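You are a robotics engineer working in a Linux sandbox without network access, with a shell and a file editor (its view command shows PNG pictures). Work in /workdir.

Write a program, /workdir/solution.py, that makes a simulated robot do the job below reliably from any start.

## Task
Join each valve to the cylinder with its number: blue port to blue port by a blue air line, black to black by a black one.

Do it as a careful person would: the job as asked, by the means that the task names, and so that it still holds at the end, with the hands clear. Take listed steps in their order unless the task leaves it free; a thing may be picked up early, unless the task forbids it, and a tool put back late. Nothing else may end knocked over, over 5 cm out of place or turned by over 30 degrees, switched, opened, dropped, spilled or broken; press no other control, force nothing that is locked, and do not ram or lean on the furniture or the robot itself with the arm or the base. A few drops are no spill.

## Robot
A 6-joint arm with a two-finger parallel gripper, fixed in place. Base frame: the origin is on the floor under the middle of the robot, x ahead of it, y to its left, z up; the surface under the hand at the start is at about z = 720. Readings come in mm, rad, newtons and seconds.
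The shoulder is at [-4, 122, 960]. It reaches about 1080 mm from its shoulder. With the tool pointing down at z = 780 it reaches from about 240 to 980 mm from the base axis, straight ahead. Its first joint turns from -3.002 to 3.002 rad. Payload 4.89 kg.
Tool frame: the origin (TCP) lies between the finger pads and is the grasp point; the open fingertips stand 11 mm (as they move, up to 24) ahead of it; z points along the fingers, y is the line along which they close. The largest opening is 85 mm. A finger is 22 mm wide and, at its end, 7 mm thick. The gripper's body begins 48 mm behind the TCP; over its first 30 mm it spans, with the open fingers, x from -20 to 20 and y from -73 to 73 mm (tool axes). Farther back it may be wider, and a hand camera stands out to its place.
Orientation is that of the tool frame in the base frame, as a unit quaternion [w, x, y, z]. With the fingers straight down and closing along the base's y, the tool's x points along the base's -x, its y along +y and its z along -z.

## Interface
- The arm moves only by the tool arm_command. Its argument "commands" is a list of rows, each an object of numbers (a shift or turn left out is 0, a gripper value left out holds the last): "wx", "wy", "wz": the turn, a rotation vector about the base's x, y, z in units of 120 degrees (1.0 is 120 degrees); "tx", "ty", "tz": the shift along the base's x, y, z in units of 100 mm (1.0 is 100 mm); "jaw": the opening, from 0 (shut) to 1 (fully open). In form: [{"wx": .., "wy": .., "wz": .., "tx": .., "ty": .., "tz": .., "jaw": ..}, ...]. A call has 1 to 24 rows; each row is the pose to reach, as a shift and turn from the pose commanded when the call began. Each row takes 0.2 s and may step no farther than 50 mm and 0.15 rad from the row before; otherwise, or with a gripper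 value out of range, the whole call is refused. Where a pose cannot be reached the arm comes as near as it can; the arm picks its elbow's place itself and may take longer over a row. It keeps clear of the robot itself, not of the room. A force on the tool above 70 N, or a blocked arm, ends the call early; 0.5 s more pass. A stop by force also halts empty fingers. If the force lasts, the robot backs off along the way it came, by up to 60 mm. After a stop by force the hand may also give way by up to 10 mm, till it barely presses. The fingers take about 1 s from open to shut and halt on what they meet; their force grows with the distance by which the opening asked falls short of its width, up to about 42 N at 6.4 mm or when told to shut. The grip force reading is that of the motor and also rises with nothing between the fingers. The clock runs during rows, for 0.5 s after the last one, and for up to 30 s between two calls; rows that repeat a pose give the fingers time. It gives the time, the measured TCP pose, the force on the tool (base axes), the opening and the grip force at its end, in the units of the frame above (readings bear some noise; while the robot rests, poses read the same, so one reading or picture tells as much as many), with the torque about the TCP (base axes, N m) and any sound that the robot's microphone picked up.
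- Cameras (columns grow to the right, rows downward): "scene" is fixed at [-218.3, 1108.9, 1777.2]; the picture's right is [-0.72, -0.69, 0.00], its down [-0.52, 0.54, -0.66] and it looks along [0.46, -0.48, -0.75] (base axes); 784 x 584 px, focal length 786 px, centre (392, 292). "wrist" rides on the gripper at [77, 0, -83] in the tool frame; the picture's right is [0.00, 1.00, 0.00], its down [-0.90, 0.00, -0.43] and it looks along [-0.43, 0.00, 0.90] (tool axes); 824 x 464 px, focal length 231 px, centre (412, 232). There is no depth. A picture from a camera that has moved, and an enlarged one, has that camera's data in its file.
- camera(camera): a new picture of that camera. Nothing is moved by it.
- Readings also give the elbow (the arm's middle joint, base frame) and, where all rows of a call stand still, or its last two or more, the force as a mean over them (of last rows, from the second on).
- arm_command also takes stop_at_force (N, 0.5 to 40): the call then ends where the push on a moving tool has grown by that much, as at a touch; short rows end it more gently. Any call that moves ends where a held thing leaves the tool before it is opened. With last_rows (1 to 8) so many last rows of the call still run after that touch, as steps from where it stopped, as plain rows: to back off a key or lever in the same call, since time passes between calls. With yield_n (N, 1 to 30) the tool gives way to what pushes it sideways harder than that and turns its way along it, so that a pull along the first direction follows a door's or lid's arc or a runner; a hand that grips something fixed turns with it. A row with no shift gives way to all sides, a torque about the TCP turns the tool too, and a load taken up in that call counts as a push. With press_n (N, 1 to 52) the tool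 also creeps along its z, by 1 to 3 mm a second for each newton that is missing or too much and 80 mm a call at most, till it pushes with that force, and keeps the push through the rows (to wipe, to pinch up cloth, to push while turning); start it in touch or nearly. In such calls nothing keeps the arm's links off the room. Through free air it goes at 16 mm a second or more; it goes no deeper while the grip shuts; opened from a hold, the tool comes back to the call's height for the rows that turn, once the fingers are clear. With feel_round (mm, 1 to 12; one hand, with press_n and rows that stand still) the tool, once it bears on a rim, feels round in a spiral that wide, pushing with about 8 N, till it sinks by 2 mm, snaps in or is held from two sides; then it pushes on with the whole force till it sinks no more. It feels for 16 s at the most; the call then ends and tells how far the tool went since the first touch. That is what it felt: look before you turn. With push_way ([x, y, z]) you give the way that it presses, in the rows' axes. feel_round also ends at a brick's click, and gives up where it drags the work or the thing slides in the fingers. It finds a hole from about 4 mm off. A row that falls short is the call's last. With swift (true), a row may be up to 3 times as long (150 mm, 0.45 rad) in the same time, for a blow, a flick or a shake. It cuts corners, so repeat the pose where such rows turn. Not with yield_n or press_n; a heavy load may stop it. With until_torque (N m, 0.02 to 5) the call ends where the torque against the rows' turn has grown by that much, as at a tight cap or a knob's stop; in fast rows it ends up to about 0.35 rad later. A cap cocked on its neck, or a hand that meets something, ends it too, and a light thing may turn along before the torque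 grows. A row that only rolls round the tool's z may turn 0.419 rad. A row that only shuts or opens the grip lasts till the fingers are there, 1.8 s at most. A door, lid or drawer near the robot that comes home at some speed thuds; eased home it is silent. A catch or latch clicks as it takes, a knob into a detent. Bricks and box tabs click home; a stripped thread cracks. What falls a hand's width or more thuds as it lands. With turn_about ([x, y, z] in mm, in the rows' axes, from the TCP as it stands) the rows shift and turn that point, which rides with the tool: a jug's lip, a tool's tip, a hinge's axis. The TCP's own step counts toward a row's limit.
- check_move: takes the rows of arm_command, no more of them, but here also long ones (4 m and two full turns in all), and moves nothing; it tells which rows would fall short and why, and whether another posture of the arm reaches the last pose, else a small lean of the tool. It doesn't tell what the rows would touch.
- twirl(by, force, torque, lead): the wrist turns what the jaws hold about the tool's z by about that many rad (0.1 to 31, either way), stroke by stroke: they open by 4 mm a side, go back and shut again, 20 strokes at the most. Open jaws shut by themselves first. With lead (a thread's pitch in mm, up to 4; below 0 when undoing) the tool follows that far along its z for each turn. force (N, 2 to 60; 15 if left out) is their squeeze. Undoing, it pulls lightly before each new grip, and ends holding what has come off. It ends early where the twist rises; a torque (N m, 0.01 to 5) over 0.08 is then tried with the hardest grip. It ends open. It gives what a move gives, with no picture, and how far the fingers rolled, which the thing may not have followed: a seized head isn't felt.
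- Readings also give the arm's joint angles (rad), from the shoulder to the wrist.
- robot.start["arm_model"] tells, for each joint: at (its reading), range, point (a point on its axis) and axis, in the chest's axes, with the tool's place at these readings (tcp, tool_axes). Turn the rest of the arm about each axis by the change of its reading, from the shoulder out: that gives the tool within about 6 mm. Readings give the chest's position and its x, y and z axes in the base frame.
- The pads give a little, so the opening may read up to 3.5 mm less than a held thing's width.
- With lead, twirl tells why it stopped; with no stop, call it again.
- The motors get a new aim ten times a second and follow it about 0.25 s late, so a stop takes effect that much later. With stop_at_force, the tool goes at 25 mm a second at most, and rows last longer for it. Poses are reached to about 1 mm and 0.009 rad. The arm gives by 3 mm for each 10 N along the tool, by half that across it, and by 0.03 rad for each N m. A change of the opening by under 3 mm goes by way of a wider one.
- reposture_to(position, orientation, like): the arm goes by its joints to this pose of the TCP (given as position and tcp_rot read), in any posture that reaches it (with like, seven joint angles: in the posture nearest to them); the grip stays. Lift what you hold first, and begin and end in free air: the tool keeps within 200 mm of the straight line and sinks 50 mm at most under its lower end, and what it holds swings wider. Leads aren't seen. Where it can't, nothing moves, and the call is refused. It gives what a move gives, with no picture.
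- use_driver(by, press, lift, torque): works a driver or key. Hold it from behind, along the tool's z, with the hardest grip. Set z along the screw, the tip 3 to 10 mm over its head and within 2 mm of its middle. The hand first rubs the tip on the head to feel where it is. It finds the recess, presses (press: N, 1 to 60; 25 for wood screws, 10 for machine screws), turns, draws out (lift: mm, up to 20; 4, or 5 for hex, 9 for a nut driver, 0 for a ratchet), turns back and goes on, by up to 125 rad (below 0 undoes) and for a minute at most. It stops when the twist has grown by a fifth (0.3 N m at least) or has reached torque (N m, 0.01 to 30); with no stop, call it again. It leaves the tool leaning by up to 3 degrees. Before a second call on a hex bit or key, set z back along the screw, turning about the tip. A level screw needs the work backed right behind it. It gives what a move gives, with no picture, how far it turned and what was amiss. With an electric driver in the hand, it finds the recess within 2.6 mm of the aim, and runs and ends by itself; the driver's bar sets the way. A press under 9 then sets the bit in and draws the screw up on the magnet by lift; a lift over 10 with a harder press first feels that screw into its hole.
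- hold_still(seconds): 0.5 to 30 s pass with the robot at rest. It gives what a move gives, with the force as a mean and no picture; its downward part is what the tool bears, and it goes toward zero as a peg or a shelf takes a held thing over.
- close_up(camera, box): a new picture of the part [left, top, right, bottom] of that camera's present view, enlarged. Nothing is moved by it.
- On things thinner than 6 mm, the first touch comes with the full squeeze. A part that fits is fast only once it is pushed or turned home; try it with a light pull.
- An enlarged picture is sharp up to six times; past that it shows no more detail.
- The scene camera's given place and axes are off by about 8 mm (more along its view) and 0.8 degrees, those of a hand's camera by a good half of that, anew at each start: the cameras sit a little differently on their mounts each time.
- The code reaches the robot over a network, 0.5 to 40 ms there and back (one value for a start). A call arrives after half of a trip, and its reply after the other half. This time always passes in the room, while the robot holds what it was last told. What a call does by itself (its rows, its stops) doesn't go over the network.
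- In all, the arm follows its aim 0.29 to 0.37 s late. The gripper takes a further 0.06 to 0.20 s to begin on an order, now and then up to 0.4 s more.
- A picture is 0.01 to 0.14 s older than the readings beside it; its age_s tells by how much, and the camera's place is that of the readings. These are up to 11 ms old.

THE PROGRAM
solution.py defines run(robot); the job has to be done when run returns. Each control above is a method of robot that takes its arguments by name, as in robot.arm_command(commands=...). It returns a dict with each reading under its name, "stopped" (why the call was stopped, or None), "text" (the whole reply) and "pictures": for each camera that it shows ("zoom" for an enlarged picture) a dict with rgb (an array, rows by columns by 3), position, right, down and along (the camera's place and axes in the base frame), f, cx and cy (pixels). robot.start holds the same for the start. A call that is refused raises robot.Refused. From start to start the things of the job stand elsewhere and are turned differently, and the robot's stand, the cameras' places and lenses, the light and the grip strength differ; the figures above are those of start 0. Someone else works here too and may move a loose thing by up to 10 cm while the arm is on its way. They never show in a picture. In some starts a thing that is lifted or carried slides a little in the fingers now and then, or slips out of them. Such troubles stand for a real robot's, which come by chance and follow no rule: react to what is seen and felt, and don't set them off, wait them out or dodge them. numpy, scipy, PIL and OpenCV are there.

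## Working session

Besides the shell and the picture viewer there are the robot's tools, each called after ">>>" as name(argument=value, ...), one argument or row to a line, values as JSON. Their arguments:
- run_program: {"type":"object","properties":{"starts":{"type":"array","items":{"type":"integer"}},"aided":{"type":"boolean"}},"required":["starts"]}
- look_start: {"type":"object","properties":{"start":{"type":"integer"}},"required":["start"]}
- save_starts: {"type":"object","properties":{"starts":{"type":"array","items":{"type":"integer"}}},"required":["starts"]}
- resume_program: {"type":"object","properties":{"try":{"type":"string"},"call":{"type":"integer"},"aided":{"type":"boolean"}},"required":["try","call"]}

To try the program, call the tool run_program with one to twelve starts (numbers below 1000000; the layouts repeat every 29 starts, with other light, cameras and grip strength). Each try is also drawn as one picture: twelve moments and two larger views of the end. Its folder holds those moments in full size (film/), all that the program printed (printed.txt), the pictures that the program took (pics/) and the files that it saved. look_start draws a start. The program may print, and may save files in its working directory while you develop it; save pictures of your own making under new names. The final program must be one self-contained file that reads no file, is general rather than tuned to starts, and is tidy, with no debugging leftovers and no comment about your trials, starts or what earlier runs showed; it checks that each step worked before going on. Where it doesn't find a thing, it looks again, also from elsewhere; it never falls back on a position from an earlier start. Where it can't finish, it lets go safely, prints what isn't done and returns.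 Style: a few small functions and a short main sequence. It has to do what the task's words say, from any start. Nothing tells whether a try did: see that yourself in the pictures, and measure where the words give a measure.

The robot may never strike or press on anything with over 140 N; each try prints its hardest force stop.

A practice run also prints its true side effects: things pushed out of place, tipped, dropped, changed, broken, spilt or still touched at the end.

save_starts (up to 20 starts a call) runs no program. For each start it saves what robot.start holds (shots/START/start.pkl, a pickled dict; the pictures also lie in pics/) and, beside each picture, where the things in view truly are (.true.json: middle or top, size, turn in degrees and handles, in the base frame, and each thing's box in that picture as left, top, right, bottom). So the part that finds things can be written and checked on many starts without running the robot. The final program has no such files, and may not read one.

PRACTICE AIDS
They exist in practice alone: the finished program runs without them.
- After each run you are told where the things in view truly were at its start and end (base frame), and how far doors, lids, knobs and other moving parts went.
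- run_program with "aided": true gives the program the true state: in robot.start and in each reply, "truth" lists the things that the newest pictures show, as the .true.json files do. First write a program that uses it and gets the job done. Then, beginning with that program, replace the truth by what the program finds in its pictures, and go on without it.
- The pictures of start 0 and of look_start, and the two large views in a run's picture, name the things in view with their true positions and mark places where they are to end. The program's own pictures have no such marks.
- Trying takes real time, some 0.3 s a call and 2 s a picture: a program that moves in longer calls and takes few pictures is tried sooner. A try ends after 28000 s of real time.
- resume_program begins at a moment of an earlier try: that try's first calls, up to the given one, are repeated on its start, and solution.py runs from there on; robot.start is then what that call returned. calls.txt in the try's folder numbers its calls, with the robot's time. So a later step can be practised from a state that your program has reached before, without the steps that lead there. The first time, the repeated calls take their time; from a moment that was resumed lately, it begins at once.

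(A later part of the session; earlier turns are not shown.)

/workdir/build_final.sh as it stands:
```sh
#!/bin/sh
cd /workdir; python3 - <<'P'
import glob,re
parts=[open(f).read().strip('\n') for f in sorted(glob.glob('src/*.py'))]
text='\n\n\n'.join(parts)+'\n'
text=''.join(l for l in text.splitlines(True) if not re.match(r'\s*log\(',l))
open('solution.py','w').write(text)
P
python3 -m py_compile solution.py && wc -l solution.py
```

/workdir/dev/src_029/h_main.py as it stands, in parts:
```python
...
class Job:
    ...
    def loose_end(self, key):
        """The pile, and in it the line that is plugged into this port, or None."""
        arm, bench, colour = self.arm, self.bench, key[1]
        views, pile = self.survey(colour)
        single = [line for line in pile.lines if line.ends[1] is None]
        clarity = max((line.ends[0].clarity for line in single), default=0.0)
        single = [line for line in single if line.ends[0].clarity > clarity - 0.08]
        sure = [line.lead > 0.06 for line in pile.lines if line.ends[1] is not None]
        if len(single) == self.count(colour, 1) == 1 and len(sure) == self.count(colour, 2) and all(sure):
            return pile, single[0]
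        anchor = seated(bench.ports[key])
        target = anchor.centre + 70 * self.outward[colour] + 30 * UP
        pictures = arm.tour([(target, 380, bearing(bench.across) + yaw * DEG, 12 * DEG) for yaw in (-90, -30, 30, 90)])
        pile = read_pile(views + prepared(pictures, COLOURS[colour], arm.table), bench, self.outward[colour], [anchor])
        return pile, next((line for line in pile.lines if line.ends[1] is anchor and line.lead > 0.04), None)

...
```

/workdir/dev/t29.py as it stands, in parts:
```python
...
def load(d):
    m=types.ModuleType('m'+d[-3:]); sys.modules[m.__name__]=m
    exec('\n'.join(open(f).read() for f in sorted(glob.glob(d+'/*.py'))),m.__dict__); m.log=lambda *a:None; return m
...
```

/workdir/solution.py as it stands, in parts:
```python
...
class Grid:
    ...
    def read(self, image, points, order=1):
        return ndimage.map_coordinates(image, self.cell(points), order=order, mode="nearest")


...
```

```bash
cd /workdir; cat src/c_see.py src/d_hose.py src/e_pile.py src/e_web.py
```

```text
# ---------------------------------------------------------------- couplings

@dataclass
class Coupling:
    centre: np.ndarray      # the middle of the body
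    axis: np.ndarray        # towards the stem
    clarity: float = 0.0    # how well the pictures show its outline

    def at(self, along):
        return self.centre + np.multiply.outer(along, self.axis)

    def distance(self, points, rear, front):
        """How far these points are from a stretch of the axis."""
        along = np.clip((points - self.centre) @ self.axis, rear, front)
        return np.linalg.norm(points - self.at(along), axis=-1)

    def settled(self):
        """The coupling laid flat on the table, unless it is plainly raised."""
        if self.centre[2] > TABLE + BODY_RADIUS + 2 or abs(self.axis[2]) > 0.14:
            return self
        return replace(self, centre=at_height(self.centre, TABLE + BODY_RADIUS), axis=heading(bearing(self.axis)))


def table_colour(pictures, bench):
    """The usual colour of the table on both sides of the blocks."""
    points = np.concatenate([bench.area(side * bench.along, (100, 240), 0.25).points() for side in (220, -220)])
    pixels = np.concatenate([picture.sample(points)[picture.sees(points)] for picture in pictures])
    return np.median(pixels[pixels[:, 1] >= np.percentile(pixels[:, 1], 15)], axis=0)


@dataclass
class View(Picture):
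    """A picture prepared for one colour of line."""
    layers: np.ndarray      # red, green and blue as log shades of the table, and how much a pixel has the colour
    ridges: np.ndarray      # how much a pixel has the colour, and a shade that stands out by about 1 on such a hose


def prepared(pictures, colour, table):
    views = []
    for picture in pictures:
        shade = blurred(picture.rgb, 0.6) / table
        log = np.log(shade + 0.12)
        blue = np.clip(((shade[..., 2] - shade[..., 0]) / (shade[..., 2] + 0.15) - 0.2) / 0.3, 0, 1)
        black = np.clip((0.72 - shade.mean(axis=2)) / 0.3, 0, 1) * (1 - blue)
        share, relief = (blue, log[..., 2] - log[..., 0]) if colour == "blue" else (black, -log.max(axis=2))
        layers, ridges = np.dstack([log, share]), np.dstack([np.minimum(1.5 * share, 1), relief / 0.3])
        views.append(View(picture.rgb, picture.camera, picture.focal, picture.centre, layers, ridges))
    return views


def coupling_outline():
    """Points on a coupling's edges.

    Columns: along the axis, sideways, towards the camera if that is behind the point, the same if
    it is ahead, the step across the edge (along, sideways), and whether that step leaves the colour.
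    """
    rows = []
    depth = lambda radius, side: np.sqrt(radius ** 2 - side ** 2)
    for side in np.linspace(-5.4, 5.4, 9):
        rows += [(BAND_REAR, side, depth(7.1, side), depth(7.1, side), 1, 0, 1),
                 (BAND_FRONT, side, depth(7.1, side), depth(7.1, side), -1, 0, 1)]
    for side in np.linspace(-3.2, 3.2, 6):
        rows.append((BODY_REAR, side, depth(4.5, side), depth(BODY_RADIUS, side), -1, 0, 1))
    for side in np.linspace(-1.8, 1.8, 3):
        rows += [(BODY_FRONT, side, depth(BODY_RADIUS, side), depth(STEM_RADIUS, side), 1, 0, 1),
                 (STEM_END, side, depth(2.8, side), -depth(2.8, side), 1, 0, 0),
                 (CONE_END, side / 2, depth(HOSE_RADIUS, side / 2), depth(3.2, side / 2), 1, 0, 1)]
    for sign in (-1, 1):
        rows += [(BODY_REAR, sign * 5.6, -4.2, 4.2, -1, 0, 1), (BODY_FRONT, sign * 5.0, 4.9, -4.9, 1, 0, 1)]
        rows += [(along, sign * BODY_RADIUS, 0, 0, 0, sign, 1) for along in np.linspace(-10, 5, 7)]
        rows += [(along, sign * STEM_RADIUS, 0, 0, 0, sign, 0) for along in np.linspace(16, 22.5, 5)]
        rows += [(along, sign * (6.06 + 0.13 * along), 0, 0, 0, sign, 0) for along in np.linspace(-21, -15, 4)]
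    return np.array(rows)


OUTLINE = coupling_outline()


def outline_match(view, centres, axes, width):
    """How well a view shows a coupling at each of these poses, from 0 to 1."""
    along, side, behind, ahead, step_along, step_side, coloured = OUTLINE.T
    sight = view.camera.position - centres
    sideways = unit(np.cross(axes, sight))
    towards = np.cross(sideways, axes)
    height = np.where((sight * axes).sum(axis=1)[:, None] > along, ahead, behind)
    axes, sideways, towards = axes[:, None], sideways[:, None], towards[:, None]
    points = centres[:, None] + along[:, None] * axes + side[:, None] * sideways + height[..., None] * towards
    step = width * (step_along[:, None] * axes + step_side[:, None] * sideways)
    change = view.sample(points - step, view.layers) - view.sample(points + step, view.layers)
    contrast = np.tanh(np.linalg.norm(change[..., :3], axis=2) / 0.6)
    return (np.where(coloured, (contrast + change[..., 3]) / 2, contrast) * view.sees(points)).mean(axis=1)


def fit_coupling(views, guess, shifts, turns, widths, tries=60):
    """The coupling near the guess that the views show best.

    `shifts` and `turns` list the vectors by which its middle and its axis may well be off,
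    `widths` over how many mm the edges are judged, round by round.
    """
    freedom = np.array([[*shift, 0, 0, 0] for shift in shifts] + [[0, 0, 0, *turn] for turn in turns])
    random = np.random.default_rng(0)
    mean, spread = np.zeros(len(freedom)), np.eye(len(freedom))
    for step in widths:
        trials = np.vstack([mean, random.multivariate_normal(mean, spread, tries * len(freedom))])
        change = trials @ freedom
        centres, axes = guess.centre + change[:, :3], unit(guess.axis + change[:, 3:])
        score = np.mean([outline_match(view, centres, axes, step) for view in views], axis=0)
        best = np.argsort(0.002 * (trials ** 2).sum(axis=1) - score)[:6 * len(freedom)]
        mean, spread = trials[best].mean(axis=0), 1.3 * np.cov(trials[best].T) + 0.08 * spread
    return Coupling(centres[best[0]], axes[best[0]], score[best[0]])


def fit_lying(views, guess, reach):
    """Fit a coupling that lies on the table; several views also tell its height and slope."""
    sideways = unit(np.cross(UP, guess.axis))
    shifts, turns = [reach * guess.axis, reach * sideways], [0.06 * reach * sideways]
    if len(views) > 1:
        shifts, turns = shifts + [2.0 * UP], turns + [0.1 * UP]
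    return fit_coupling(views, guess, shifts, turns, np.geomspace(1.2, 0.6, 6))


def clearest(*couplings):
    return max(couplings, key=lambda coupling: coupling.clarity)


def fit_either_way(views, guess, reach):
    """Fit a lying coupling, allowing that the guess is back to front."""
    found = fit_lying(views, guess, reach)
    return clearest(found, fit_lying(views, Coupling(found.centre, -found.axis), reach))


def refit(fit, views, guess, normal, aside):
    """The better fit: near the guess, or after a wide search in the plane with this normal."""
    square = np.cross(normal, guess.axis)
    rough = fit_coupling(views, guess, [6 * guess.axis, aside * square], [0.4 * square], [1.4], tries=2500)
    return clearest(fit(guess), fit(rough))


def fused(views, points):
    """The colour's layer at these points, in each view that sees them (else nan)."""
    return np.array([np.where(view.sees(points), view.sample(points, view.layers)[..., 3], np.nan) for view in views])


def mean_seen(layers):
    return np.nansum(layers, axis=0) / np.maximum(np.isfinite(layers).sum(axis=0), 1)


def rough_poses(height):
    """Offsets and axes that a coupling may have whose body is found this high over the table."""
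    poses = []
    for way, pitch in itertools.product(heading(np.arange(24) * np.pi / 12), np.array([-45, -20, 0, 20, 45, 65]) * DEG):
        axis = way * np.cos(pitch) - UP * np.sin(pitch)
        if height + min(STEM_END * axis[2], CONE_END * -axis[2]) > -2:
            offsets = itertools.product((-1, 1, 3, 5), (0,) if pitch else (-3.5, 0, 3.5))
            poses += [(along * axis + aside * np.cross(UP, way), axis) for along, aside in offsets]
    return np.moveaxis(poses, 1, 0)


def find_bodies(views, grid, region):
    """Where the views agree on a blob of their colour that has the size of a coupling's body."""
    points = grid.points() + np.arange(BODY_RADIUS, 56, 8)[:, None, None, None] * UP
    pattern = annulus(0, 6, 18, grid.scale) - 0.7 * annulus(12, 18, 18, grid.scale)
    shares = (mean_seen(fused(views, level)).astype(np.float32) for level in points)
    blob = np.array([cv2.filter2D(share, -1, pattern) * region for share in shares])
    cells = np.unique(np.concatenate([peaks(blob[:1], 9, 0.3, 20), peaks(blob, (3, 9, 9), 0.3, 30)]), axis=0)
    return points[tuple(cells.T)]


def find_couplings(views, grid, region):
    """All couplings of the views' colour that rest on this region of the table, or are held over it by hoses."""
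    candidates, fits, couplings = [], [], []
    for point in find_bodies(views, grid, region):
        offsets, axes = rough_poses(point[2] - TABLE)
        seeing = [view for view in views if view.sees(point + 20 * axes).all()]
        if len(seeing) >= (2 if point[2] < TABLE + 10 else 3):
            score = np.mean([outline_match(view, point + offsets, axes, 1.4) for view in seeing], axis=0)
            candidates.append((score.max(), seeing, Coupling(point + offsets[score.argmax()], axes[score.argmax()])))
    for score, seeing, guess in sorted(candidates, key=lambda candidate: -candidate[0]):
        known = any(fit.clarity > 0.44 and fit.distance(guess.centre, CONE_END, STEM_END) <= 9 for fit in fits)
        if score > 0.2 and not known:
            fits.append(fit_either_way(seeing, guess, 1.5))
    for fit in sorted(fits, key=lambda fit: -fit.clarity):
        if fit.clarity > 0.31 and all(other.distance(fit.centre, -5, 5) > 10 for other in couplings):
            couplings.append(fit.settled())
    return couplings
# ---------------------------------------------------------------- hoses

HOSE_LENGTH, HOSE_STEP = 398.0, 5.0
# The turns, sideways and up, that a hose may make from step to step; just behind a coupling it may also kink.
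HOSE_TURNS = np.array(list(itertools.product([0, 0.06, -0.06, 0.15, -0.15, 0.28, -0.28, 0.44, -0.44],
                                             [0, 0.09, -0.09, 0.24, -0.24])))
KINKS = np.concatenate([size * heading(np.arange(12) * np.pi / 6)[:, :2] for size in (0.7, 1.3)])


@dataclass
class Line:
    ends: tuple             # two couplings; the second is None where the hose was lost from sight
    hose: np.ndarray        # points along its middle, from the first end to the second
    score: float
    lead: float = 0.0       # by how much the best pairing of the couplings beats the best one without this line

    @property
    def points(self):
        """Points along the hose and its couplings."""
        first, last = [[] if end is None else end.at(np.arange(CONE_END + 4, STEM_END, 4)) for end in self.ends]
        return np.array([*first[::-1], *self.hose, *last])


def hose_match(views, points, ways):
    """How well the views show a hose through these points in these directions, up to 1."""
    total, count = np.zeros(len(points)), np.zeros(len(points))
    for view in views:
        seen = view.sees(points)
        if seen.any():
            side = unit(np.cross(ways[seen], view.camera.position - points[seen]))
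            share, relief = view.sample(points[seen] + np.multiply.outer([-3.6, -0.9, 0.9, 3.6], side), view.ridges).T
            edges = np.tanh(relief[:, 1:3].min(axis=1, keepdims=True) - relief[:, [0, 3]])
            total[seen] += (0.6 * edges.max(axis=1) + 0.4 * edges.min(axis=1)) * share[:, 1:3].mean(axis=1)
            count += seen
    return total / (count + 0.3)


def best_per_cell(keys, most):
    """Indices of the first `most` rows of each kind."""
    codes = np.floor(keys).astype(np.int64) @ 1021 ** np.arange(keys.shape[1])
    order = np.argsort(codes, kind="stable")
    rank = np.arange(len(order)) - np.searchsorted(codes[order], codes[order])
    return np.sort(order[rank < most])


def follow_hose(views, start):
    """A beam search along the hose to past its middle. For each step: points, directions, scores, forerunners."""
    points, ways, scores, recent = start.at([CONE_END]), -start.axis[None], np.zeros(1), np.ones(1)
    steps = [(points, ways, scores, [0])]
    for length in np.arange(0, 0.68 * HOSE_LENGTH, HOSE_STEP):
        side = unit(np.cross(ways, UP + 0.01 * X))
        turns = np.concatenate([HOSE_TURNS, KINKS]) if length < 40 else HOSE_TURNS
        turned = unit(ways[:, None] + turns @ np.stack([side, np.cross(side, ways)], axis=1)).reshape(-1, 3)
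        before = np.repeat(np.arange(len(points)), len(turns))
        reached = points[before] + HOSE_STEP * turned
        match = hose_match(views, reached - turned, turned)
        stiffness = 1.2 if length == 0 or abs(length - HOSE_LENGTH / 2) < 40 else 5.0
        bending = np.tile(np.minimum(stiffness * (turns ** 2).sum(axis=1), 1.3), len(points))
        total = scores[before] + match - bending - 0.004 * np.clip(np.abs(reached[:, 2] - TABLE - HOSE_RADIUS), 0, 12)
        lately = 0.7 * recent[before] + 0.3 * match
        keep = np.argsort(-total)
        keep = keep[lately[keep] > 0.12]
        keep = keep[best_per_cell(np.column_stack([reached[keep] / 1.5, turned[keep] / 0.2]), 1)]
        keep = keep[best_per_cell(np.column_stack([reached[keep] / 8, turned[keep] / 0.5]), 3)]
        keep = keep[np.argsort(-lately[keep] - 0.04 * total[keep])[:130]]
        if not len(keep):
            break
        points, ways, scores, recent = reached[keep], turned[keep], total[keep], lately[keep]
        steps.append((points, ways, scores, before[keep]))
    return steps


def course(steps, count, index):
    """The points that led to this one, back to the coupling."""
    for points, _, _, before in steps[count::-1]:
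        yield points[index]
        index = before[index]


def line_between(ends, searches):
    """The best hose of the right length in which the searches from two couplings meet, or None."""
    tips = []
    for steps in searches:
        rows = [np.column_stack([*step[:3], np.full(len(step[0]), count), np.arange(len(step[0]))])
                for count, step in enumerate(steps) if count * HOSE_STEP > 0.28 * HOSE_LENGTH]
        tips.append(np.concatenate([np.zeros((0, 9)), *rows]))
    close = cKDTree(tips[0][:, :3]).sparse_distance_matrix(cKDTree(tips[1][:, :3]), 3.0, output_type="ndarray")
    one, other = tips[0][close["i"]], tips[1][close["j"]]
    gap, way = other[:, :3] - one[:, :3], one[:, 3:6]
    ahead, counts = (gap * way).sum(axis=1), one[:, 7] + other[:, 7]
    excess = counts * HOSE_STEP + ahead - HOSE_LENGTH
    kink = ((way + other[:, 3:6]) ** 2).sum(axis=1)
    worth = (one[:, 6] + other[:, 6] - 5 * kink - (close["v"] ** 2 - ahead ** 2) / 3 - (excess / 6) ** 2) / counts
    if not (worth > 0.2).any():
        return None
    halves = [list(course(steps, *tip[worth.argmax(), 7:].astype(int))) for steps, tip in zip(searches, (one, other))]
    return Line(ends, np.array(halves[0][::-1] + halves[1][1:]), worth.max())


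def pairings(indices, options):
    """All ways to pair off these indices by the options, leaving any of them out."""
    if not indices:
        yield []
        return
    first, rest = indices[0], indices[1:]
    yield from pairings(rest, options)
    for other in rest:
        if (first, other) in options:
            for pairs in pairings([index for index in rest if index != other], options):
                yield [(first, other), *pairs]


def crossings(line, other):
    """How far the line lies above the other one, at each place where they cross."""
    own, others = line.points, other.points
    distance, nearest = cKDTree(others[:, :2]).query(own[:, :2])
    places, count = ndimage.label(distance < 3.5)
    return [np.mean((own[:, 2] - others[nearest, 2])[places == place + 1]) for place in range(count)]


def loose_line(end, steps):
    """The hose behind a coupling for as far as it is plain to see; None if neither of them is plain."""
    count = np.argmax([scores.max() - 0.35 * count for count, (_, _, scores, _) in enumerate(steps)])
    scores = steps[count][2]
    hose = np.array(list(course(steps, count, scores.argmax()))[::-1])
    return Line((end, None), hose, scores.max() / max(count, 1)) if count > 10 or end.clarity > 0.39 else None


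def find_lines(views, couplings):
    """The lines that these couplings belong to."""
    searches = [follow_hose(views, coupling) for coupling in couplings]
    options = {(i, k): line_between((couplings[i], couplings[k]), (searches[i], searches[k]))
               for i, k in itertools.combinations(range(len(couplings)), 2)}
    options = {pair: line for pair, line in options.items() if line is not None and line.score > 0.3}
    shared = {(one, other): np.mean(cKDTree(options[one].hose).query(options[other].hose)[0] < 3)
              for one, other in itertools.combinations(options, 2)}

    def worth(pairs):
        overlap = sum(map(shared.get, itertools.combinations(pairs, 2)))
        return sum(options[pair].score - 0.2 for pair in pairs) - 0.6 * overlap

    ranked = sorted(pairings(list(range(len(couplings))), options), key=worth, reverse=True)
    best = ranked[0]
    rivals = {pair: next(pairs for pairs in ranked if pair not in pairs) for pair in best}
    lines = [replace(options[pair], lead=worth(best) - worth(rivals[pair])) for pair in best]
    single = [loose_line(end, searches[i]) for i, end in enumerate(couplings) if not any(i in pair for pair in best)]
    return lines + [line for line in single if line is not None]
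# ---------------------------------------------------------------- the pile of lines

TALL = 58.0     # the height taken for anything on the table that is neither a line nor a block

# Where the camera aims (towards the robot, away from the blocks) and the hand's tilt in degrees.
PILE_VIEWS = [(150, 170, -8), (0, 190, -16), (-150, 170, -8), (-150, 370, 16), (0, 340, 22), (150, 370, 16)]


@dataclass
class Pile:
    """The loose lines of one colour and what lies around them."""
    lines: list
    grid: Grid
    fixed: np.ndarray       # the height over the table of all that must not be touched
    hoses: np.ndarray       # where hoses lie on the table
    room: np.ndarray        # how far it is to the table's edge or to a fixed thing

    @property
    def couplings(self):
        return [end for line in self.lines for end in line.ends if end is not None]

    def room_at(self, points):
        """The least room that any of these points has."""
        return self.grid.read(self.room, np.reshape(points, (-1, 3))).min()

    def burden(self, line):
        """At how many places this line lies under another one; a doubtful place counts half."""
        heights = [height for other in self.lines if other is not line for height in crossings(line, other)]
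        return np.clip(0.5 - np.array(heights) / 4, 0, 1).sum()


def pile_sides(picture, bench):
    """For each colour, the direction from the blocks to its lines. Blue is on the side with more thin blue things."""
    views = prepared([picture], "blue", table_colour([picture], bench))
    areas = [bench.area(side * bench.along, (340, 300)) for side in (330, -330)]
    ahead, behind = (ndimage.white_tophat(mean_seen(fused(views, area.points())), 13).mean() for area in areas)
    return np.outer([1, -1] if ahead > behind else [-1, 1], bench.along)


def map_table(views, grid, bench):
    """An empty pile with its maps."""
    points = grid.points()
    bare = np.zeros(grid.shape, bool)
    for view in views:
        red, green, blue, _ = np.moveaxis(blurred(view.sample(points, view.layers), 1.2), 2, 0)
        bare |= view.sees(points) & (np.abs(blue - red) < 0.07) & (np.abs(green - red) < 0.05) & (np.abs(green) < 0.45)
    disc = lambda radius: (annulus(0, radius, radius, grid.scale) > 0).astype(np.uint8)
    bare = cv2.morphologyEx(bare.astype(np.uint8), cv2.MORPH_OPEN, disc(3))
    tall = cv2.morphologyEx(1 - bare, cv2.MORPH_OPEN, disc(14)) > 0
    rows = np.flatnonzero(bare.mean(axis=1) > 0.3)
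    if not len(rows):
        raise Trouble("the table could not be made out")
    edge = rows[-1] - 3
    tall[edge:] = True
    room = ndimage.distance_transform_edt(~tall) / grid.scale
    tall[edge:] = False
    fixed = np.zeros(grid.shape)
    fixed[tall] = np.minimum(TALL, bench.relief(points[tall]))
    for port in (bench.ports[key] for key in bench.plugged):
        fixed[np.linalg.norm((points - port)[..., :2], axis=2) < 10] = port[2] + SEAT - CONE_END - TABLE
    return Pile([], grid, fixed, mean_seen(fused(views, points + UP * HOSE_RADIUS)) > 0.6, room)


def photograph_pile(arm, bench, outward, shift):
    origin = at_height(bench.centre + shift, TABLE)
    return arm.tour([(origin + across * bench.across + out * outward, 390, bearing(-outward), tilt * DEG)
                     for across, out, tilt in PILE_VIEWS])


def read_pile(views, bench, outward, anchors=()):
    """The lines on one side of the blocks; `anchors` are plugged couplings whose hoses may lead there."""
    grid = bench.area(290 * outward, (640, 700))
    pile = map_table(views, grid, bench)
    open_table = (ndimage.minimum_filter(pile.fixed, 15) == 0) & ((grid.points() - bench.centre) @ outward > 60)
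    couplings = [coupling for coupling in find_couplings(views, grid, open_table)
                 if coupling.clarity > 0.38 or pile.room_at(coupling.centre) > 22]
    lines = find_lines(views, couplings[:10] + list(anchors))
    return replace(pile, lines=[line for line in lines if all(line.ends[0] is not anchor for anchor in anchors)])
# ---------------------------------------------------------------- the hoses over the blocks

WEB_VIEWS = [(-135, -26), (-50, -26), (0, 7), (50, -26), (135, -26)]    # yaw and tilt in degrees


def photograph_bench(arm, bench):
    sides = [(bearing(-bench.centre) + yaw * DEG, tilt * DEG) for yaw, tilt in WEB_VIEWS]
    return arm.tour([(bench.centre + 30 * UP - 90 * tilt * heading(yaw), 370, yaw, tilt) for yaw, tilt in sides],
                    bench.ports + 30 * UP, 45)


def changes(picture, bench):
    """Two images: where a hose shows that the bare bench lacks, and where one may be."""
    bare = min(bench.bare, key=lambda view: np.linalg.norm(view.camera.position - picture.camera.position))
    points = picture.points_at(bench.centre[2])
    now, before = (np.log(blurred(rgb, 0.6) + 15) for rgb in (picture.rgb, bare.sample(points)))
    before += np.median(now - before, axis=(0, 1))
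    square, usual = np.ones((3, 3), np.uint8), np.percentile(now, 70, axis=(0, 1))
    black = np.clip(((usual - now).min(axis=2) - 0.45) / 0.3, 0, 1)
    blue = np.clip(((now - usual) @ [-1, 0, 1] - 0.35) / 0.3, 0, 1)
    darker = (cv2.erode(before, square) - now).min(axis=2)
    bluer = now @ [-1, 0, 1] - cv2.dilate(before @ [-1, 0, 1], square)
    shows = np.clip(np.maximum(black * darker, blue * bluer) / 0.35, 0, 1)
    return shows, cv2.dilate(np.max([black, blue, darker / 0.7], axis=0), square)


def read_web(pictures, bench):
    """Points, 2 mm apart, in all that has come to be over the blocks since they were bare."""
    floor = Grid.around(bench.centre, bench.along, bench.across, (400, 320), 0.5).points()
    points = np.concatenate([floor.reshape(-1, 3) + height * UP for height in range(-10, 200, 2)])
    votes = np.zeros(len(points))
    for picture in pictures:
        shows, may = changes(picture, bench)
        pixels = picture.project(points).T[::-1] - 0.5
        keep = ndimage.map_coordinates(may, pixels, order=1, cval=1.0) > 0.5
        points, votes = points[keep], votes[keep] + ndimage.map_coordinates(shows, pixels[:, keep], order=1)
    return points[votes > 0.45 * len(pictures)]


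def column(points, port, radius, low, high):
    """Those of the points that lie over a port, between these heights."""
    offset = points - port
    return points[(np.hypot(offset[:, 0], offset[:, 1]) < radius) & (offset[:, 2] > low) & (offset[:, 2] < high)]


def seated(port):
    return Coupling(port + SEAT * UP, -UP)


def standing(views, bench, key):
    """How far over its seat a coupling stands in this port, or None if the port is empty."""
    port, heights = bench.ports[key], np.arange(-3, 12, 0.5)
    centres, axes = seated(port).centre + np.outer(heights, UP), np.tile(-UP, (len(heights), 1))
    score = np.mean([outline_match(view, centres, axes, 1.0) for view in views], axis=0)
    filled = len(column(bench.web, port, 7, 10, 23))
    log('standing', key, filled, score.max(), heights[score.argmax()]) if key in bench.plugged and (filled < 30 or score.max() < 0.33 or heights[score.argmax()] > 2) or key not in bench.plugged and (filled > 10 or score.max() > 0.32) else None
    there = filled > 10 if key in bench.plugged else filled > 30 and score.max() > 0.34
    return heights[(score - 0.008 * np.abs(heights)).argmax()] if there else None
```

```bash
cd /workdir; cat src/f_plan.py src/g_act.py
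```

```text
# ---------------------------------------------------------------- where the hand fits

PAD_HALF_WIDTH, PAD_END = 11.0, 23.4
OPENING = 24.0
FLAT = 32 * DEG     # the least angle between fingers and coupling at which the hand clears the table
LEVEL = 16.0        # how far over its seat a coupling comes in to its port
REACH = 260.0       # how far from its port a line's loose end can lie

# Offsets from a port at which a coupling may come down.
ENTRIES = [np.zeros(3), *[length * heading(way * DEG) for length in (14, 28, 45, 70) for way in range(0, 360, 30)]]


@functools.cache
def hand_points(opening):
    """Points all over the hand, in the tool's axes; the gap between the pads counts as part of it."""
    half = opening / 2
    # From x, to x, half the width in y, from z, to z, and the points' spacing.
    boxes = [(-PAD_HALF_WIDTH, PAD_HALF_WIDTH, half + 7, -14, PAD_END, 2), (-9, 9, half + 13.5, -16, 16, 3),
             (-13, 13, half + 28, -40, -18, 5), (-20, 20, 55, -60, -40, 7), (-20, 20, 68, -85, -60, 7),
             (-37, 37, 42, -240, -88, 10), (-53, -31, 17, -121, -85, 6), (37, 97, 14, -117, -85, 6)]
    span = lambda low, high, step: np.linspace(low, high, int((high - low) / step) + 2)
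    points = []
    for low, high, width, back, front, step in boxes:
        edges = span(low, high, step), span(-width, width, step), span(back, front, step)
        block = np.stack(np.meshgrid(*edges), axis=-1)
        skin = np.ones(block.shape[:3], bool)
        skin[1:-1, 1:-1, 1:-1] = False
        points.append(block[skin])
    return np.concatenate(points)


@functools.cache
def in_fingers(slant):
    """Where a lying coupling comes to sit in the tool's axes, if the fingers meet its axis at this angle."""
    forward, up = np.array([np.sin(slant), 0, np.cos(slant)]), np.array([np.cos(slant), 0, -np.sin(slant)])
    pad = np.mgrid[-PAD_HALF_WIDTH:PAD_HALF_WIDTH:89j, 0:1, 0:PAD_END:95j].reshape(3, -1).T
    chord = pad[np.abs(pad @ up - (pad @ up).min() - 5.2) < 0.2]
    return Coupling(chord.mean(axis=0) + 2 * forward, forward)


def slant_of(held):
    return np.arctan2(held.axis[0], held.axis[2])


def holding(held, coupling, yaw):
    """The pose, with about this yaw, that brings a held coupling to the place of another one."""
    rough = attitude(yaw, np.arccos(-coupling.axis[2]) - slant_of(held))
    now = rough @ held.axis
    turn = np.cross(now, coupling.axis) / np.sinc(np.arccos(np.clip(now @ coupling.axis, -1, 1)) / np.pi)
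    return Pose.placing(held.centre, coupling.centre, Rotation.from_rotvec(turn).as_matrix() @ rough)


@dataclass
class Grip:
    """A way to take a lying coupling. With a skew, the fingers turn it as they shut."""
    coupling: Coupling
    slant: float = FLAT
    skew: float = 0.0
    gap: float = OPENING
    cost: float = 0.0
    direct: bool = True     # whether it can go into its port as it is taken

    @property
    def opening(self):
        return round(self.gap + 25 * abs(self.skew))

    @property
    def pose(self):
        yaw, rise = bearing(self.coupling.axis) + self.skew, self.coupling.axis[2]
        turned = Coupling(self.coupling.centre, heading(yaw) * np.sqrt(1 - rise ** 2) + rise * UP)
        return holding(in_fingers(self.slant), turned, yaw)


def clutter(arm, pile, grip, own):
    """A cost for what the hand meets when it comes down for this grip; `own` is the coupling to be taken."""
    pose = grip.pose
    if not all(arm.kinematics.reaches(pose.shifted(UP * lift)) for lift in (0, 45)):
        return np.inf
    points = pose.world(hand_points(grip.opening))
    points = points[points[:, 2] < TABLE + 90]
    height, fixed = points[:, 2] - TABLE, pile.grid.read(pile.fixed, points, 0)
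    if height.min() < 0 or (height < fixed + 4)[fixed > 0].any():
        return np.inf
    cost = 0.0
    for other in pile.couplings:
        if other is not own:
            level = np.column_stack([points[:, :2], np.maximum(points[:, 2], other.centre[2])])
            room = min(other.distance(level, -8, 8).min() - BODY_RADIUS,
                       other.distance(level, CONE_END, STEM_END - 2).min() - 4)
            cost += max(0.0, 1.5 - room) ** 2 / 2
    lowest = points[(height < 2 * HOSE_RADIUS + 1) & (grip.coupling.distance(points, -60, STEM_END) > BODY_RADIUS + 3)]
    return cost + 12 * pile.grid.read(pile.hoses, lowest, 0).sum() / max(len(lowest), 20)


def best_grip(arm, bench, pile, coupling, key):
    """The cheapest way to take this coupling to a port, or None."""
    options = []
    jaws = [(0, OPENING, 0), (0, 17, 1.5), (15, OPENING, 1.2), (-15, OPENING, 1.2), (35, OPENING, 7), (-35, OPENING, 7)]
    for slant, (skew, gap, cost) in itertools.product([32, 40, 48, 55, 62, 76, 90, 105, 120], jaws):
        grip = Grip(coupling, slant * DEG, skew * DEG, gap)
        cost += clutter(arm, pile, grip, coupling)
        options.append(replace(grip, cost=cost + 6 + abs(slant - 76) / 60, direct=False))
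        if slant < 60 and abs(skew) < 20:
            options.append(replace(grip, cost=cost + ((slant - 32) / 13) ** 2))
    for grip in sorted(options, key=lambda grip: grip.cost):
        if grip.cost < np.inf and (not grip.direct or any(leans(arm, bench, in_fingers(grip.slant), key))):
            return grip
    return None


def hose_pull(arm, pile):
    """Where to pinch a hose on the table, and the shift that draws its couplings into the open."""
    shifts = [length * heading(way * DEG) for length in (110, 190) for way in range(0, 360, 20)]
    options = []
    for line in pile.lines:
        ends = np.array([end.centre for end in line.ends if end is not None])
        for (point, ahead), turn in itertools.product(zip(line.hose[6:-6:4], line.hose[7::4]), (0, np.pi)):
            stretch = Coupling(at_height(point, TABLE + 5.6), heading(bearing(ahead - point) + turn))
            grip = Grip(stretch, 90 * DEG, gap=20)
            cost = 4 * clutter(arm, pile, grip, None) + 20 * pile.burden(line) + 10 * max(0.0, point[2] - TABLE - 5)
            for shift in shifts:
                if cost < 200 and (unit(point - ends) @ unit(shift) > 0.4).all():
                    room = min(pile.room_at([point + shift, *ends + shift]), 110)
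                    options.append((cost - room + np.linalg.norm(shift) / 20, grip.pose, shift))
    for _, pose, shift in sorted(options, key=lambda option: option[0]):
        if arm.kinematics.reaches(pose.shifted(shift)):
            return pose, shift
    raise Trouble("no line was found that can be taken")


def staging_grip(arm, pile, coupling, held, tether):
    """A low grip at a free place near by, where a held coupling can be laid down and taken again."""
    def fits(place, slant):
        return all(clutter(arm, pile, Grip(place, slant, skew), coupling) < 0.5 for skew in (0, 0.2, -0.2))

    places = pile.grid.points()[::15, ::15][pile.room[::15, ::15] > 40] + UP * BODY_RADIUS
    yaws = np.arange(24) * np.pi / 12
    costs = np.linalg.norm(places - coupling.centre, axis=1)[:, None] / 70
    if tether is None:
        costs = costs + np.abs(wrap(yaws - bearing(coupling.axis))) / 0.7
    else:
        reach = np.linalg.norm((places - tether)[:, :2], axis=1)[:, None]
        costs = costs + np.abs(wrap(yaws - bearing(places - tether)[:, None])) / 0.6 + np.maximum(0, reach - REACH) / 10
    for index in np.argsort(costs, axis=None)[:2500]:
        place = Coupling(places[index // len(yaws)], heading(yaws[index % len(yaws)]))
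        if pile.grid.read(pile.hoses, place.at(np.arange(-30.0, 36, 2)), 0).any():
            continue
        slant = next((slant for slant in (FLAT, 44 * DEG) if fits(place, slant)), None)
        if slant and fits(place, max(slant_of(held), FLAT)):
            return Grip(place, slant)
    raise Trouble("there is no free place to take the coupling anew")


def resting_place(pile, taken, port, outward):
    """Open table for the loose end of a line that is plugged into this port, away from the points `taken`."""
    places = pile.grid.points()[::8, ::8]
    free = cKDTree(np.array([port, *taken])[:, :2]).query(places[..., :2])[0]
    offset = (places - port) * [1, 1, 0]
    reach = np.linalg.norm(offset, axis=2)
    worth = (np.minimum(pile.room[::8, ::8], 110) + np.minimum(free, 45) + 100 * (offset @ outward) / reach
             - np.maximum(0, reach - REACH) - 0.2 * np.maximum(0, REACH - reach))
    return places[np.unravel_index(worth.argmax(), worth.shape)]


def hand_fits(arm, bench, pose, key):
    """Whether the hand keeps clear of the blocks and of the couplings in other ports."""
    hand = hand_points(14)
    points = pose.world(hand)
    floor = np.where(hand[:, 2] < -15, bench.roof(points) + 6, bench.ports[key][2] - 6)
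    low = points[points[:, 2] < bench.centre[2] + 50]
    return (arm.kinematics.reaches(pose) and (points[:, 2] > floor).all()
            and all(seated(bench.ports[other]).distance(low, CONE_END + 4, 0).min() > BODY_RADIUS + 3
                    for other in bench.plugged - {key}))


def way_fits(arm, bench, held, key, lean, offset):
    """Whether the hand fits all along the level way from this offset, and down into the port."""
    pose = holding(held, seated(bench.ports[key]), lean)
    return all(hand_fits(arm, bench, pose.shifted(by), key) for by in [0, *np.linspace(offset, 0, 5) + LEVEL * UP])


def leans(arm, bench, held, key):
    """The sides to which the hand can lean while the held coupling goes into this port."""
    for lean in np.arange(5, 360, 10) * DEG:
        pose = holding(held, seated(bench.ports[key]), lean)
        if hand_fits(arm, bench, pose, key) and arm.kinematics.reaches(pose.shifted(130 * UP)):
            yield lean


def underside(held):
    """A function that tells how far points lie above the hand's underside, the coupling upright at the origin."""
    points = holding(held, Coupling(np.zeros(3), -UP), 0.0).world(hand_points(14))
    grid = Grid.around(np.zeros(3), X, Y, (480, 480), 0.25)
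    heights = np.full(grid.shape, 1e3)
    np.minimum.at(heights, tuple(np.clip(np.rint(grid.cell(points)), 0, grid.shape[0] - 1).astype(int)), points[:, 2])
    heights = ndimage.minimum_filter(heights, 3)
    return lambda others: others[..., 2] - grid.read(heights, others, 0)


def from_stretch(points, start, end):
    """How far these points are from a straight stretch, seen from above."""
    share = np.clip((points - start)[:, :2] @ (end - start)[:2] / (np.sum((end - start)[:2] ** 2) + 1e-9), 0, 1)
    return np.linalg.norm((points - start - np.outer(share, end - start))[:, :2], axis=1)


def slack_lean(arm, port, trailing):
    """The lean at which the held hose runs straight back to the point `trailing`; others wind it round the hand."""
    yaw = arm.kinematics.angles(arm.pose)[0]
    return yaw + wrap(bearing(port - trailing) - yaw)


def surroundings(bench, key):
    """The other plugged ports and points in the hoses near this port, as offsets from it."""
    port = bench.ports[key]
    others = np.reshape([bench.ports[other] for other in bench.plugged - {key}], (-1, 3)) - port
    hoses = column(bench.web, port, 200, 0, 300)[::3] - port
    for other in others:
        hoses = hoses[(from_stretch(hoses, other, other) > 11) | (hoses[:, 2] > other[2] + SEAT - CONE_END)]
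    return others, hoses


def pinning_risk(hoses, offset):
    """A cost for coming down at this offset from a port and going level from there.

    A hose under the coupling is pressed onto the port and one at the stem's height is dragged onto it,
    but a higher one is pushed aside on the level way.
    """
    under = from_stretch(hoses, offset, offset) / 12
    ahead = from_stretch(hoses[hoses[:, 2] < 20], offset, np.zeros(3)) / 8
    return (np.exp(-under ** 4).sum() + np.exp(-ahead ** 4).sum()) / 2 + np.linalg.norm(offset) / 50


def best_approach(arm, bench, held, key, slack, failed=()):
    """The hand's lean, and from what offset the coupling comes in level over the port; or None."""
    others, hoses = surroundings(bench, key)
    offsets = np.array([offset for offset in ENTRIES if (from_stretch(others, offset, np.zeros(3)) > 20).all()])
    risks = [pinning_risk(hoses, offset) + sum(4 * np.exp(-np.sum((offset - other) ** 2) / 900) for _, other in failed)
             for offset in offsets]
    depth, weights = underside(held), np.exp(-np.linalg.norm(hoses, axis=1) / 90) / 6
    now, options = arm.kinematics.angles(arm.pose)[0], []
    for lean in leans(arm, bench, held, key):
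        yaw = arm.kinematics.angles(holding(held, seated(bench.ports[key]), lean))[0]
        cost = (0.5 * abs(yaw - now) + 1.2 * max(0.0, abs(yaw - slack) - 80 * DEG) ** 2
                + sum(2.5 * np.exp(-(wrap(lean - other) / 0.7) ** 2) for other, _ in failed))
        under_hand = (hoses - SEAT * UP - offsets[:, None]) @ Rotation.from_rotvec(lean * UP).as_matrix()
        pressed = np.clip(depth(under_hand) / 30, 0, 2) @ weights
        options += zip(cost + 0.4 * pressed[0] + 0.6 * pressed + risks, itertools.repeat(lean), offsets)
    for cost, lean, offset in sorted(options, key=lambda option: option[0]):
        if way_fits(arm, bench, held, key, lean, offset):
            log('approach', cost, np.round(risks[0], 1), np.round(min(risks), 1), 'wind', round((arm.kinematics.angles(holding(held, seated(bench.ports[key]), lean))[0] - slack) / DEG))
            return lean, offset
    return None


def pinch_pose(arm, bench, key, cover):
    """Where the fingers, pointing down, take hold of the hose that has these points over a port."""
    port = bench.ports[key]
    near, options = column(bench.web, port, 60, -4, 80), []
    for point, yaw in itertools.product(column(near, port, 24, -1, 30)[::2], np.arange(24) * np.pi / 12):
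        pose = Pose.placing(PAD_END * UP, at_height(point, max(point[2] - 8, port[2] + 1.5)), attitude(yaw, 0.0))
        along, aside, up = np.abs((near - point) @ pose.axes).T
        hose = ((along < PAD_HALF_WIDTH) & (aside < 3.5) & (up < 7)).sum()
        under_fingers = (along < PAD_HALF_WIDTH + 2) & (aside > 6) & (aside < 20) & (near[:, 2] > point[2] - 10)
        in_the_way = under_fingers @ np.exp(-up / 20)
        same = np.mean(np.abs((cover - point) @ pose.axes[:, 1]) < 4.5)
        options.append((min(hose, 50) * same - 1.5 * in_the_way - 2 * abs(arm.kinematics.solve(pose)[1]), pose))
    for _, pose in sorted(options, key=lambda option: -option[0]):
        if hand_fits(arm, bench, pose, key):
            return pose
    raise Trouble("the hose over the port cannot be reached")
# ---------------------------------------------------------------- handling

OVER_ALL = TABLE + 260      # the hand passes over the plugged hoses at this height
CARRY = TABLE + 180         # a coupling is carried at this height
DANGLE = TABLE + 440        # held at this height, a line hangs free


def close_view(arm, guess, colour):
    return prepared([arm.look_at(guess.at(np.array([CONE_END, STEM_END])), 16)], COLOURS[colour], arm.table)


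def holds_coupling(arm):
    return 11.5 < arm.opening < 15.0


def ease(arm, *goals, limit=5.0, step=10.0):
    """Move slowly; False if more than `limit` newtons stopped the move."""
    return arm.move(*goals, step=step, settle=0, stop_at_force=limit)


def carry(arm, *goals, **options):
    """Move slowly with a coupling in the fingers, and see that it is still there."""
    arrived = ease(arm, *goals, **options)
    if arm.opening < 9:
        raise Trouble("the coupling slipped out of the fingers")
    return arrived


def rise(arm, height):
    """Take the hand straight up. Where a hose holds it back, step aside and try again; in the end, pull harder."""
    for turn, limit in zip(np.array([180, 90, 270, 0, 135, 225, 180, 90, 270]) * DEG, [3.5] * 6 + [8, 14, 20]):
        if arm.pose.position[2] > height - 2 or ease(arm, arm.pose.raised(height), limit=limit):
            return
        lower = arm.pose.shifted(-15 * UP).raised(min(arm.pose.position[2], TABLE + 100))
        ease(arm, lower, lower.shifted(70 * heading(lower.angles()[0] + turn)), limit=limit)
    raise Trouble("the hand is caught in a hose")


def withdraw(arm):
    """Open the fingers and take the hand up."""
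    arm.set_jaw(OPENING + 2)
    if arm.pose.position[2] < CARRY:
        ease(arm, arm.pose.shifted(-60 * arm.pose.axes[:, 2]), limit=3.5)
    rise(arm, OVER_ALL)


def check_hold(arm, held, colour):
    """Where the coupling sits in the fingers now. It may have slid along its axis, or swung."""
    pose = arm.pose
    guess, closing = Coupling(pose.world(held.centre), pose.axes @ held.axis), pose.axes[:, 1]
    views = close_view(arm, guess, colour)

    def fit(start):
        shifts = [3 * start.axis, 0.3 * np.cross(guess.axis, closing), 0.5 * closing]
        turns = [0.12 * np.cross(start.axis, closing), 0.02 * closing]
        return fit_coupling(views, start, shifts, turns, np.geomspace(1.2, 0.2, 10))

    found = refit(fit, views, guess, closing, 0.0)
    # One picture tells the slant poorly, so a small change of it counts only in part.
    turn = found.axis - guess.axis
    axis = unit(found.axis - 0.6 * np.exp(-(turn @ turn) / 0.04) * turn)
    found = fit_coupling(views, Coupling(found.centre, axis), [axis, 0.3 * closing], [], np.geomspace(0.6, 0.2, 4))
    new = Coupling(pose.local(found.centre), found.axis @ pose.axes, found.clarity)
    log('hold', found.clarity, new.centre - held.centre, slant_of(new) / DEG, new.axis[1] / DEG, new.centre, arm.force)
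    return new if found.clarity > 0.31 else replace(held, clarity=0.0)


def shut_on(arm, coupling):
    """Shut the fingers on a coupling; where it then sits in them."""
    arm.set_jaw(0)
    log('grip', arm.opening, arm.force)
    if arm.opening < 11.5:
        raise Trouble("the fingers missed the coupling")
    return Coupling(arm.pose.local(coupling.centre) * [1, 0, 1], unit((coupling.axis @ arm.pose.axes) * [1, 0, 1]))


def take(arm, grip, colour):
    """Grip a coupling that lies on the table, after a last look at it."""
    arm.move(grip.pose.raised(OVER_ALL), grip.pose.shifted(UP * 42), jaw=grip.opening + 8)
    found = fit_either_way(close_view(arm, grip.coupling, colour), grip.coupling, 3.0)
    log('hover', found.clarity, np.linalg.norm(found.centre - grip.coupling.centre))
    if found.clarity < 0.4 or found.axis @ grip.coupling.axis < 0:
        raise Trouble("the coupling does not lie as it seemed to")
    grip = replace(grip, coupling=found)
    arm.move(grip.pose.shifted(UP * 22), jaw=grip.opening, settle=0)
    arm.move(grip.pose, step=4, stop_at_force=6.0)
    return shut_on(arm, found)


def lay_down(arm, held, place, colour):
    """Bring the held coupling down onto this place on the table; how it sat in the fingers."""
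    def resting(held):
        dip = max(0.0, FLAT - slant_of(held))
        return holding(held, Coupling(place.centre, place.axis * np.cos(dip) - UP * np.sin(dip)), bearing(place.axis))

    height = max(arm.pose.position[2], TABLE + 85)
    if not carry(arm, arm.pose.raised(height), resting(held).raised(height), resting(held).shifted(UP * 25), limit=7.0):
        raise Trouble("the coupling cannot be laid down")
    held = check_hold(arm, held, colour)
    carry(arm, resting(held).shifted(UP * 25), resting(held).shifted(UP * 0.5), step=5, limit=4.0)
    return held


def take_anew(arm, held, grip, colour):
    """Lay the held coupling down between the fingers and take it again with this lower grip."""
    slants = np.linspace(slant_of(lay_down(arm, held, grip.coupling, colour)), grip.slant, 6)
    arm.set_jaw(18)
    ease(arm, *[replace(grip, slant=slant).pose.shifted(UP) for slant in slants])
    views = close_view(arm, grip.coupling, colour)
    found = refit(lambda start: fit_lying(views, start, 2.0), views, grip.coupling, UP, 4.0)
    log('caged', found.clarity, found.centre - grip.coupling.centre, wrap(bearing(found.axis) - bearing(grip.coupling.axis)) / DEG)
    if found.clarity < 0.4:
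        raise Trouble("the coupling did not stay where it was laid")
    skew = wrap(bearing(grip.coupling.axis) - bearing(found.axis))
    arm.move(replace(grip, coupling=found, skew=skew - np.clip(skew, -0.3, 0.3)).pose, step=4, stop_at_force=6.0)
    held = check_hold(arm, shut_on(arm, found), colour)
    if not holds_coupling(arm) or not held.clarity or slant_of(held) > 56 * DEG:
        raise Trouble("the coupling is held askew")
    return held


def lay_out(arm, held, start, rest, port):
    """Lift the line over `start` until it hangs free, and let its other end down at `rest`."""
    way = unit((port - rest) * [1, 1, 0])
    at = lambda place, z: holding(held, Coupling(at_height(place, z), unit(way - 0.45 * UP)), bearing(way))
    if not (carry(arm, arm.pose.raised(CARRY), at(start, DANGLE), at(rest + 15 * way, DANGLE), limit=7.0, step=15)
            and carry(arm, at(rest + 15 * way, DANGLE - 130))):
        raise Trouble("the line is caught")


def lead_over(arm, held, tether, port):
    """Lift a line's second end high enough for its hose to pass over the other couplings."""
    here = arm.pose.world(held.centre)
    middle = (here + port) / 2
    height = tether[2] + np.sqrt(max(REACH ** 2 - np.sum((middle - tether)[:2] ** 2), 130 ** 2))
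    lean = arm.pose.angles()[0]
    if not carry(arm, arm.pose.shifted(UP * 70), holding(held, Coupling(at_height(middle, height), -UP), lean)):
        raise Trouble("the line is caught")


def push_home(arm, held, port, feel):
    """Feel the coupling into the port below it; whether it snapped in at its full depth."""
    arm.command([{}] * 4, press_n=20, feel_round=feel, push_way=[0, 0, -1])
    gap = arm.pose.world(held.centre) - seated(port).centre
    log('pressed', gap, arm.reading.get('heard'), str(arm.reading['stopped'])[17:50], arm.force)
    return "snap" in arm.reading["text"] and gap[2] < 2.4


def try_port(arm, bench, held, key, approach, attempt):
    """Come down beside the port, go over it and press the coupling in; whether that worked, and the hold."""
    port, (lean, offset) = bench.ports[key], approach
    at = lambda offset: holding(held, seated(port + offset), lean)
    top = at(offset + UP * np.clip(np.percentile([*bench.web[:, 2], 0], 99.7) - port[2] + 30, 125, 190))
    if not carry(arm, arm.pose.raised(top.position[2] - 40), top):
        raise Trouble("the line is caught")
    held = check_hold(arm, held, key[1])
    way = [at(offset + 100 * UP), at(offset + LEVEL * UP), at(LEVEL * UP)]
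    if way_fits(arm, bench, held, key, lean, offset) and carry(arm, *way, limit=6.0 + 3 * attempt):
        before, held = held, check_hold(arm, held, key[1])
        steady = abs(slant_of(held) - slant_of(before)) < 10 * DEG
        if steady and carry(arm, at(LEVEL * UP)) and push_home(arm, held, port, 3 + attempt):
            return True, held
        carry(arm, arm.pose.raised(at(22 * UP).position[2]), step=4, limit=25.0)
    rise(arm, top.position[2])
    return False, held


def plug(arm, bench, held, key, trailing):
    """Push the held coupling home in its port. If it won't go in, come from other sides."""
    slack, failed = slack_lean(arm, bench.ports[key], trailing), []
    while len(failed) < 3 and (approach := best_approach(arm, bench, held, key, slack, failed)):
        log('plug', key, round(wrap(approach[0] - bearing(bench.across)) / DEG), approach[1] @ np.transpose([bench.along, bench.across]))
        done, held = try_port(arm, bench, held, key, approach, len(failed))
        if done:
            bench.plugged.add(key)
            return
        failed.append(approach)
    raise Trouble("the coupling does not go into its port")


def pull_hose(arm, pose, *shifts):
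    """Pinch a hose and draw it through these shifts, or until it is taut."""
    arm.move(pose.raised(OVER_ALL), jaw=20, settle=0)
    ease(arm, pose, limit=6.0)
    arm.set_jaw(0)
    log('pinch', arm.opening, arm.pose.position - pose.position)
    ease(arm, *map(pose.shifted, shifts), limit=3.5)
    log('lifted', arm.opening, arm.pose.position - pose.position)
    withdraw(arm)


def grip_plugged(arm, bench, key, height, trailing):
    """Grip a coupling that stands this far over its seat; how it sits in the fingers, or None if there is none."""
    held = replace(in_fingers(FLAT), centre=in_fingers(FLAT).at(2.0))
    approach = best_approach(arm, bench, held, key, slack_lean(arm, bench.ports[key], trailing))
    if approach is None:
        raise Trouble("the hand does not fit at the port")
    pose = holding(held, seated(bench.ports[key] + height * UP), approach[0])
    back = pose.shifted(-60 * pose.axes[:, 2])
    arm.move(back.raised(OVER_ALL), jaw=OPENING + 4, settle=0)
    if not ease(arm, back, pose, limit=8.0):
        raise Trouble("the hand does not get to the plugged coupling")
    arm.set_jaw(0)
    log('grip', arm.opening, arm.force)
    return held if arm.opening > 11.5 else None


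def unplug(arm, bench, key, trailing):
    held = grip_plugged(arm, bench, key, 0.0, trailing)
    if held is None:
        raise Trouble("the fingers missed the plugged coupling")
    bench.plugged.discard(key)
    bench.web = bench.web[from_stretch(bench.web, bench.ports[key], bench.ports[key]) > 12]
    carry(arm, arm.pose.shifted(UP * 30), step=4, limit=25.0)
    return held
```

```bash
cd /workdir; python3 - <<'P'
p='src/h_main.py'; s=open(p).read()
old="""        single = [line for line in single if line.ends[0].clarity > clarity - 0.08]
"""
new="""        single = [line for line in single if line.ends[0].clarity > max(clarity - 0.08, 0.36)]
"""
assert old in s
open(p,'w').write(s.replace(old,new))
P
./build_final.sh; grep -n "log(" solution.py; grep -n -i "open(\|pickle\|truth\|start [0-9]\|trial\|debug\|earlier\|print(" solution.py; awk 'length>120' solution.py | wc -l; python3 -m pyflakes solution.py 2>&1 | head; cp -r src dev/src_030
python3 - <<'P'
import json,glob
zs={}
for f in sorted(glob.glob('/workdir/shots/*/pics/*scene*.true.json'))[:80]:
    d=json.load(open(f))
    things=d if isinstance(d,list) else d.get('things',d)
    for t in (things if isinstance(things,list) else things.values()):
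        if isinstance(t,dict):
            n=t.get('name','?'); p=t.get('middle') or t.get('top')
            if p: zs.setdefault(n,set()).add(round(p[2]))
for n,v in list(zs.items())[:40]: print(n,sorted(v))
P
```

```text
1755 solution.py
455:    collar = blueness(rgb) if colour == "blue" else -np.log(rgb.mean(axis=2) + 20)
615:        log = np.log(shade + 0.12)
1005:    now, before = (np.log(blurred(rgb, 0.6) + 15) for rgb in (picture.rgb, bare.sample(points)))
677:        trials = np.vstack([mean, random.multivariate_normal(mean, spread, tries * len(freedom))])
678:        change = trials @ freedom
681:        best = np.argsort(0.002 * (trials ** 2).sum(axis=1) - score)[:6 * len(freedom)]
682:        mean, spread = trials[best].mean(axis=0), 1.3 * np.cov(trials[best].T) + 0.08 * spread
1739:                print(f"Trying again: {trouble}.")
1749:        print(f"No line is joined: {trouble}.")
1753:        print(f"Not done: the {COLOURS[colour]} line of the valve at place {place + 1} in its row.")
1755:        print("All eight lines are joined.")
0
python3.13: No module named pyflakes
```

```bash
cd /workdir; ls shots | head -3; ls -R shots/100 | head; f=$(find shots/100 -name '*scene*.true.json' | head -1); head -c 900 $f; sed -i 's/\btrials\b/samples/g' src/c_see.py; ./build_final.sh; grep -n -i "trial" solution.py; awk 'length>120' solution.py; rm -rf dev/src_030; cp -r src dev/src_030
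```

```text
0
1
10
shots/100:
pics
start.pkl

shots/100/pics:
000_scene.json
000_scene.png
000_scene.true.json
000_wrist.json
000_wrist.png
{"time_s": 0.0, "things": [{"name": "air line", "centre": [129.0, 823.0, 725.0], "corners": [[202.0, 765.0, 727.0], [90.0, 892.0, 722.0], [60.0, 867.0, 724.0], [177.0, 731.0, 727.0]], "top_z": 728.0, "box": [325, 252, 374, 280]}, {"name": "hose coupling", "centre": [190.0, 713.0, 727.0], "size": [14.0, 14.0, 46.0], "yaw": 36.0, "tilt": 90, "foot_top_z": [719.0, 734.0], "box": [345, 279, 356, 292]}, {"name": "hose coupling", "centre": [213.0, 746.0, 727.0], "size": [14.0, 14.0, 46.0], "yaw": 23.0, "tilt": 89, "foot_top_z": [719.0, 735.0], "box": [370, 275, 380, 288]}, {"name": "air line", "centre": [87.0, 716.0, 723.0], "corners": [[170.0, 660.0, 727.0], [46.0, 784.0, 722.0], [18.0, 763.0, 722.0], [137.0, 630.0, 727.0]], "top_z": 727.0, "box": [270, 264, 321, 295]}, {"name": "hose coupling", "centre": [152.0, 614.0, 727.0], "size": [14.0, 14.0, 46.0], "yaw": 44.0, "tilt": 90, "foot_top_z"1755 solution.py
```

```bash
cd /workdir; python3 - <<'P'
import json,glob,collections
zs=collections.defaultdict(collections.Counter)
for f in sorted(glob.glob('/workdir/shots/*/pics/*scene*.true.json')):
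    for t in json.load(open(f))['things']:
        if 'foot_top_z' in t: zs[t['name']][round(t['foot_top_z'][0])]+=1
for n,v in zs.items(): print(n,dict(v))
P
md5sum solution.py
```

```text
hose coupling {720: 745, 719: 130, 718: 3, 717: 12}
e94196ca1d6a6fa5a5602344d22df6e3  solution.py
```

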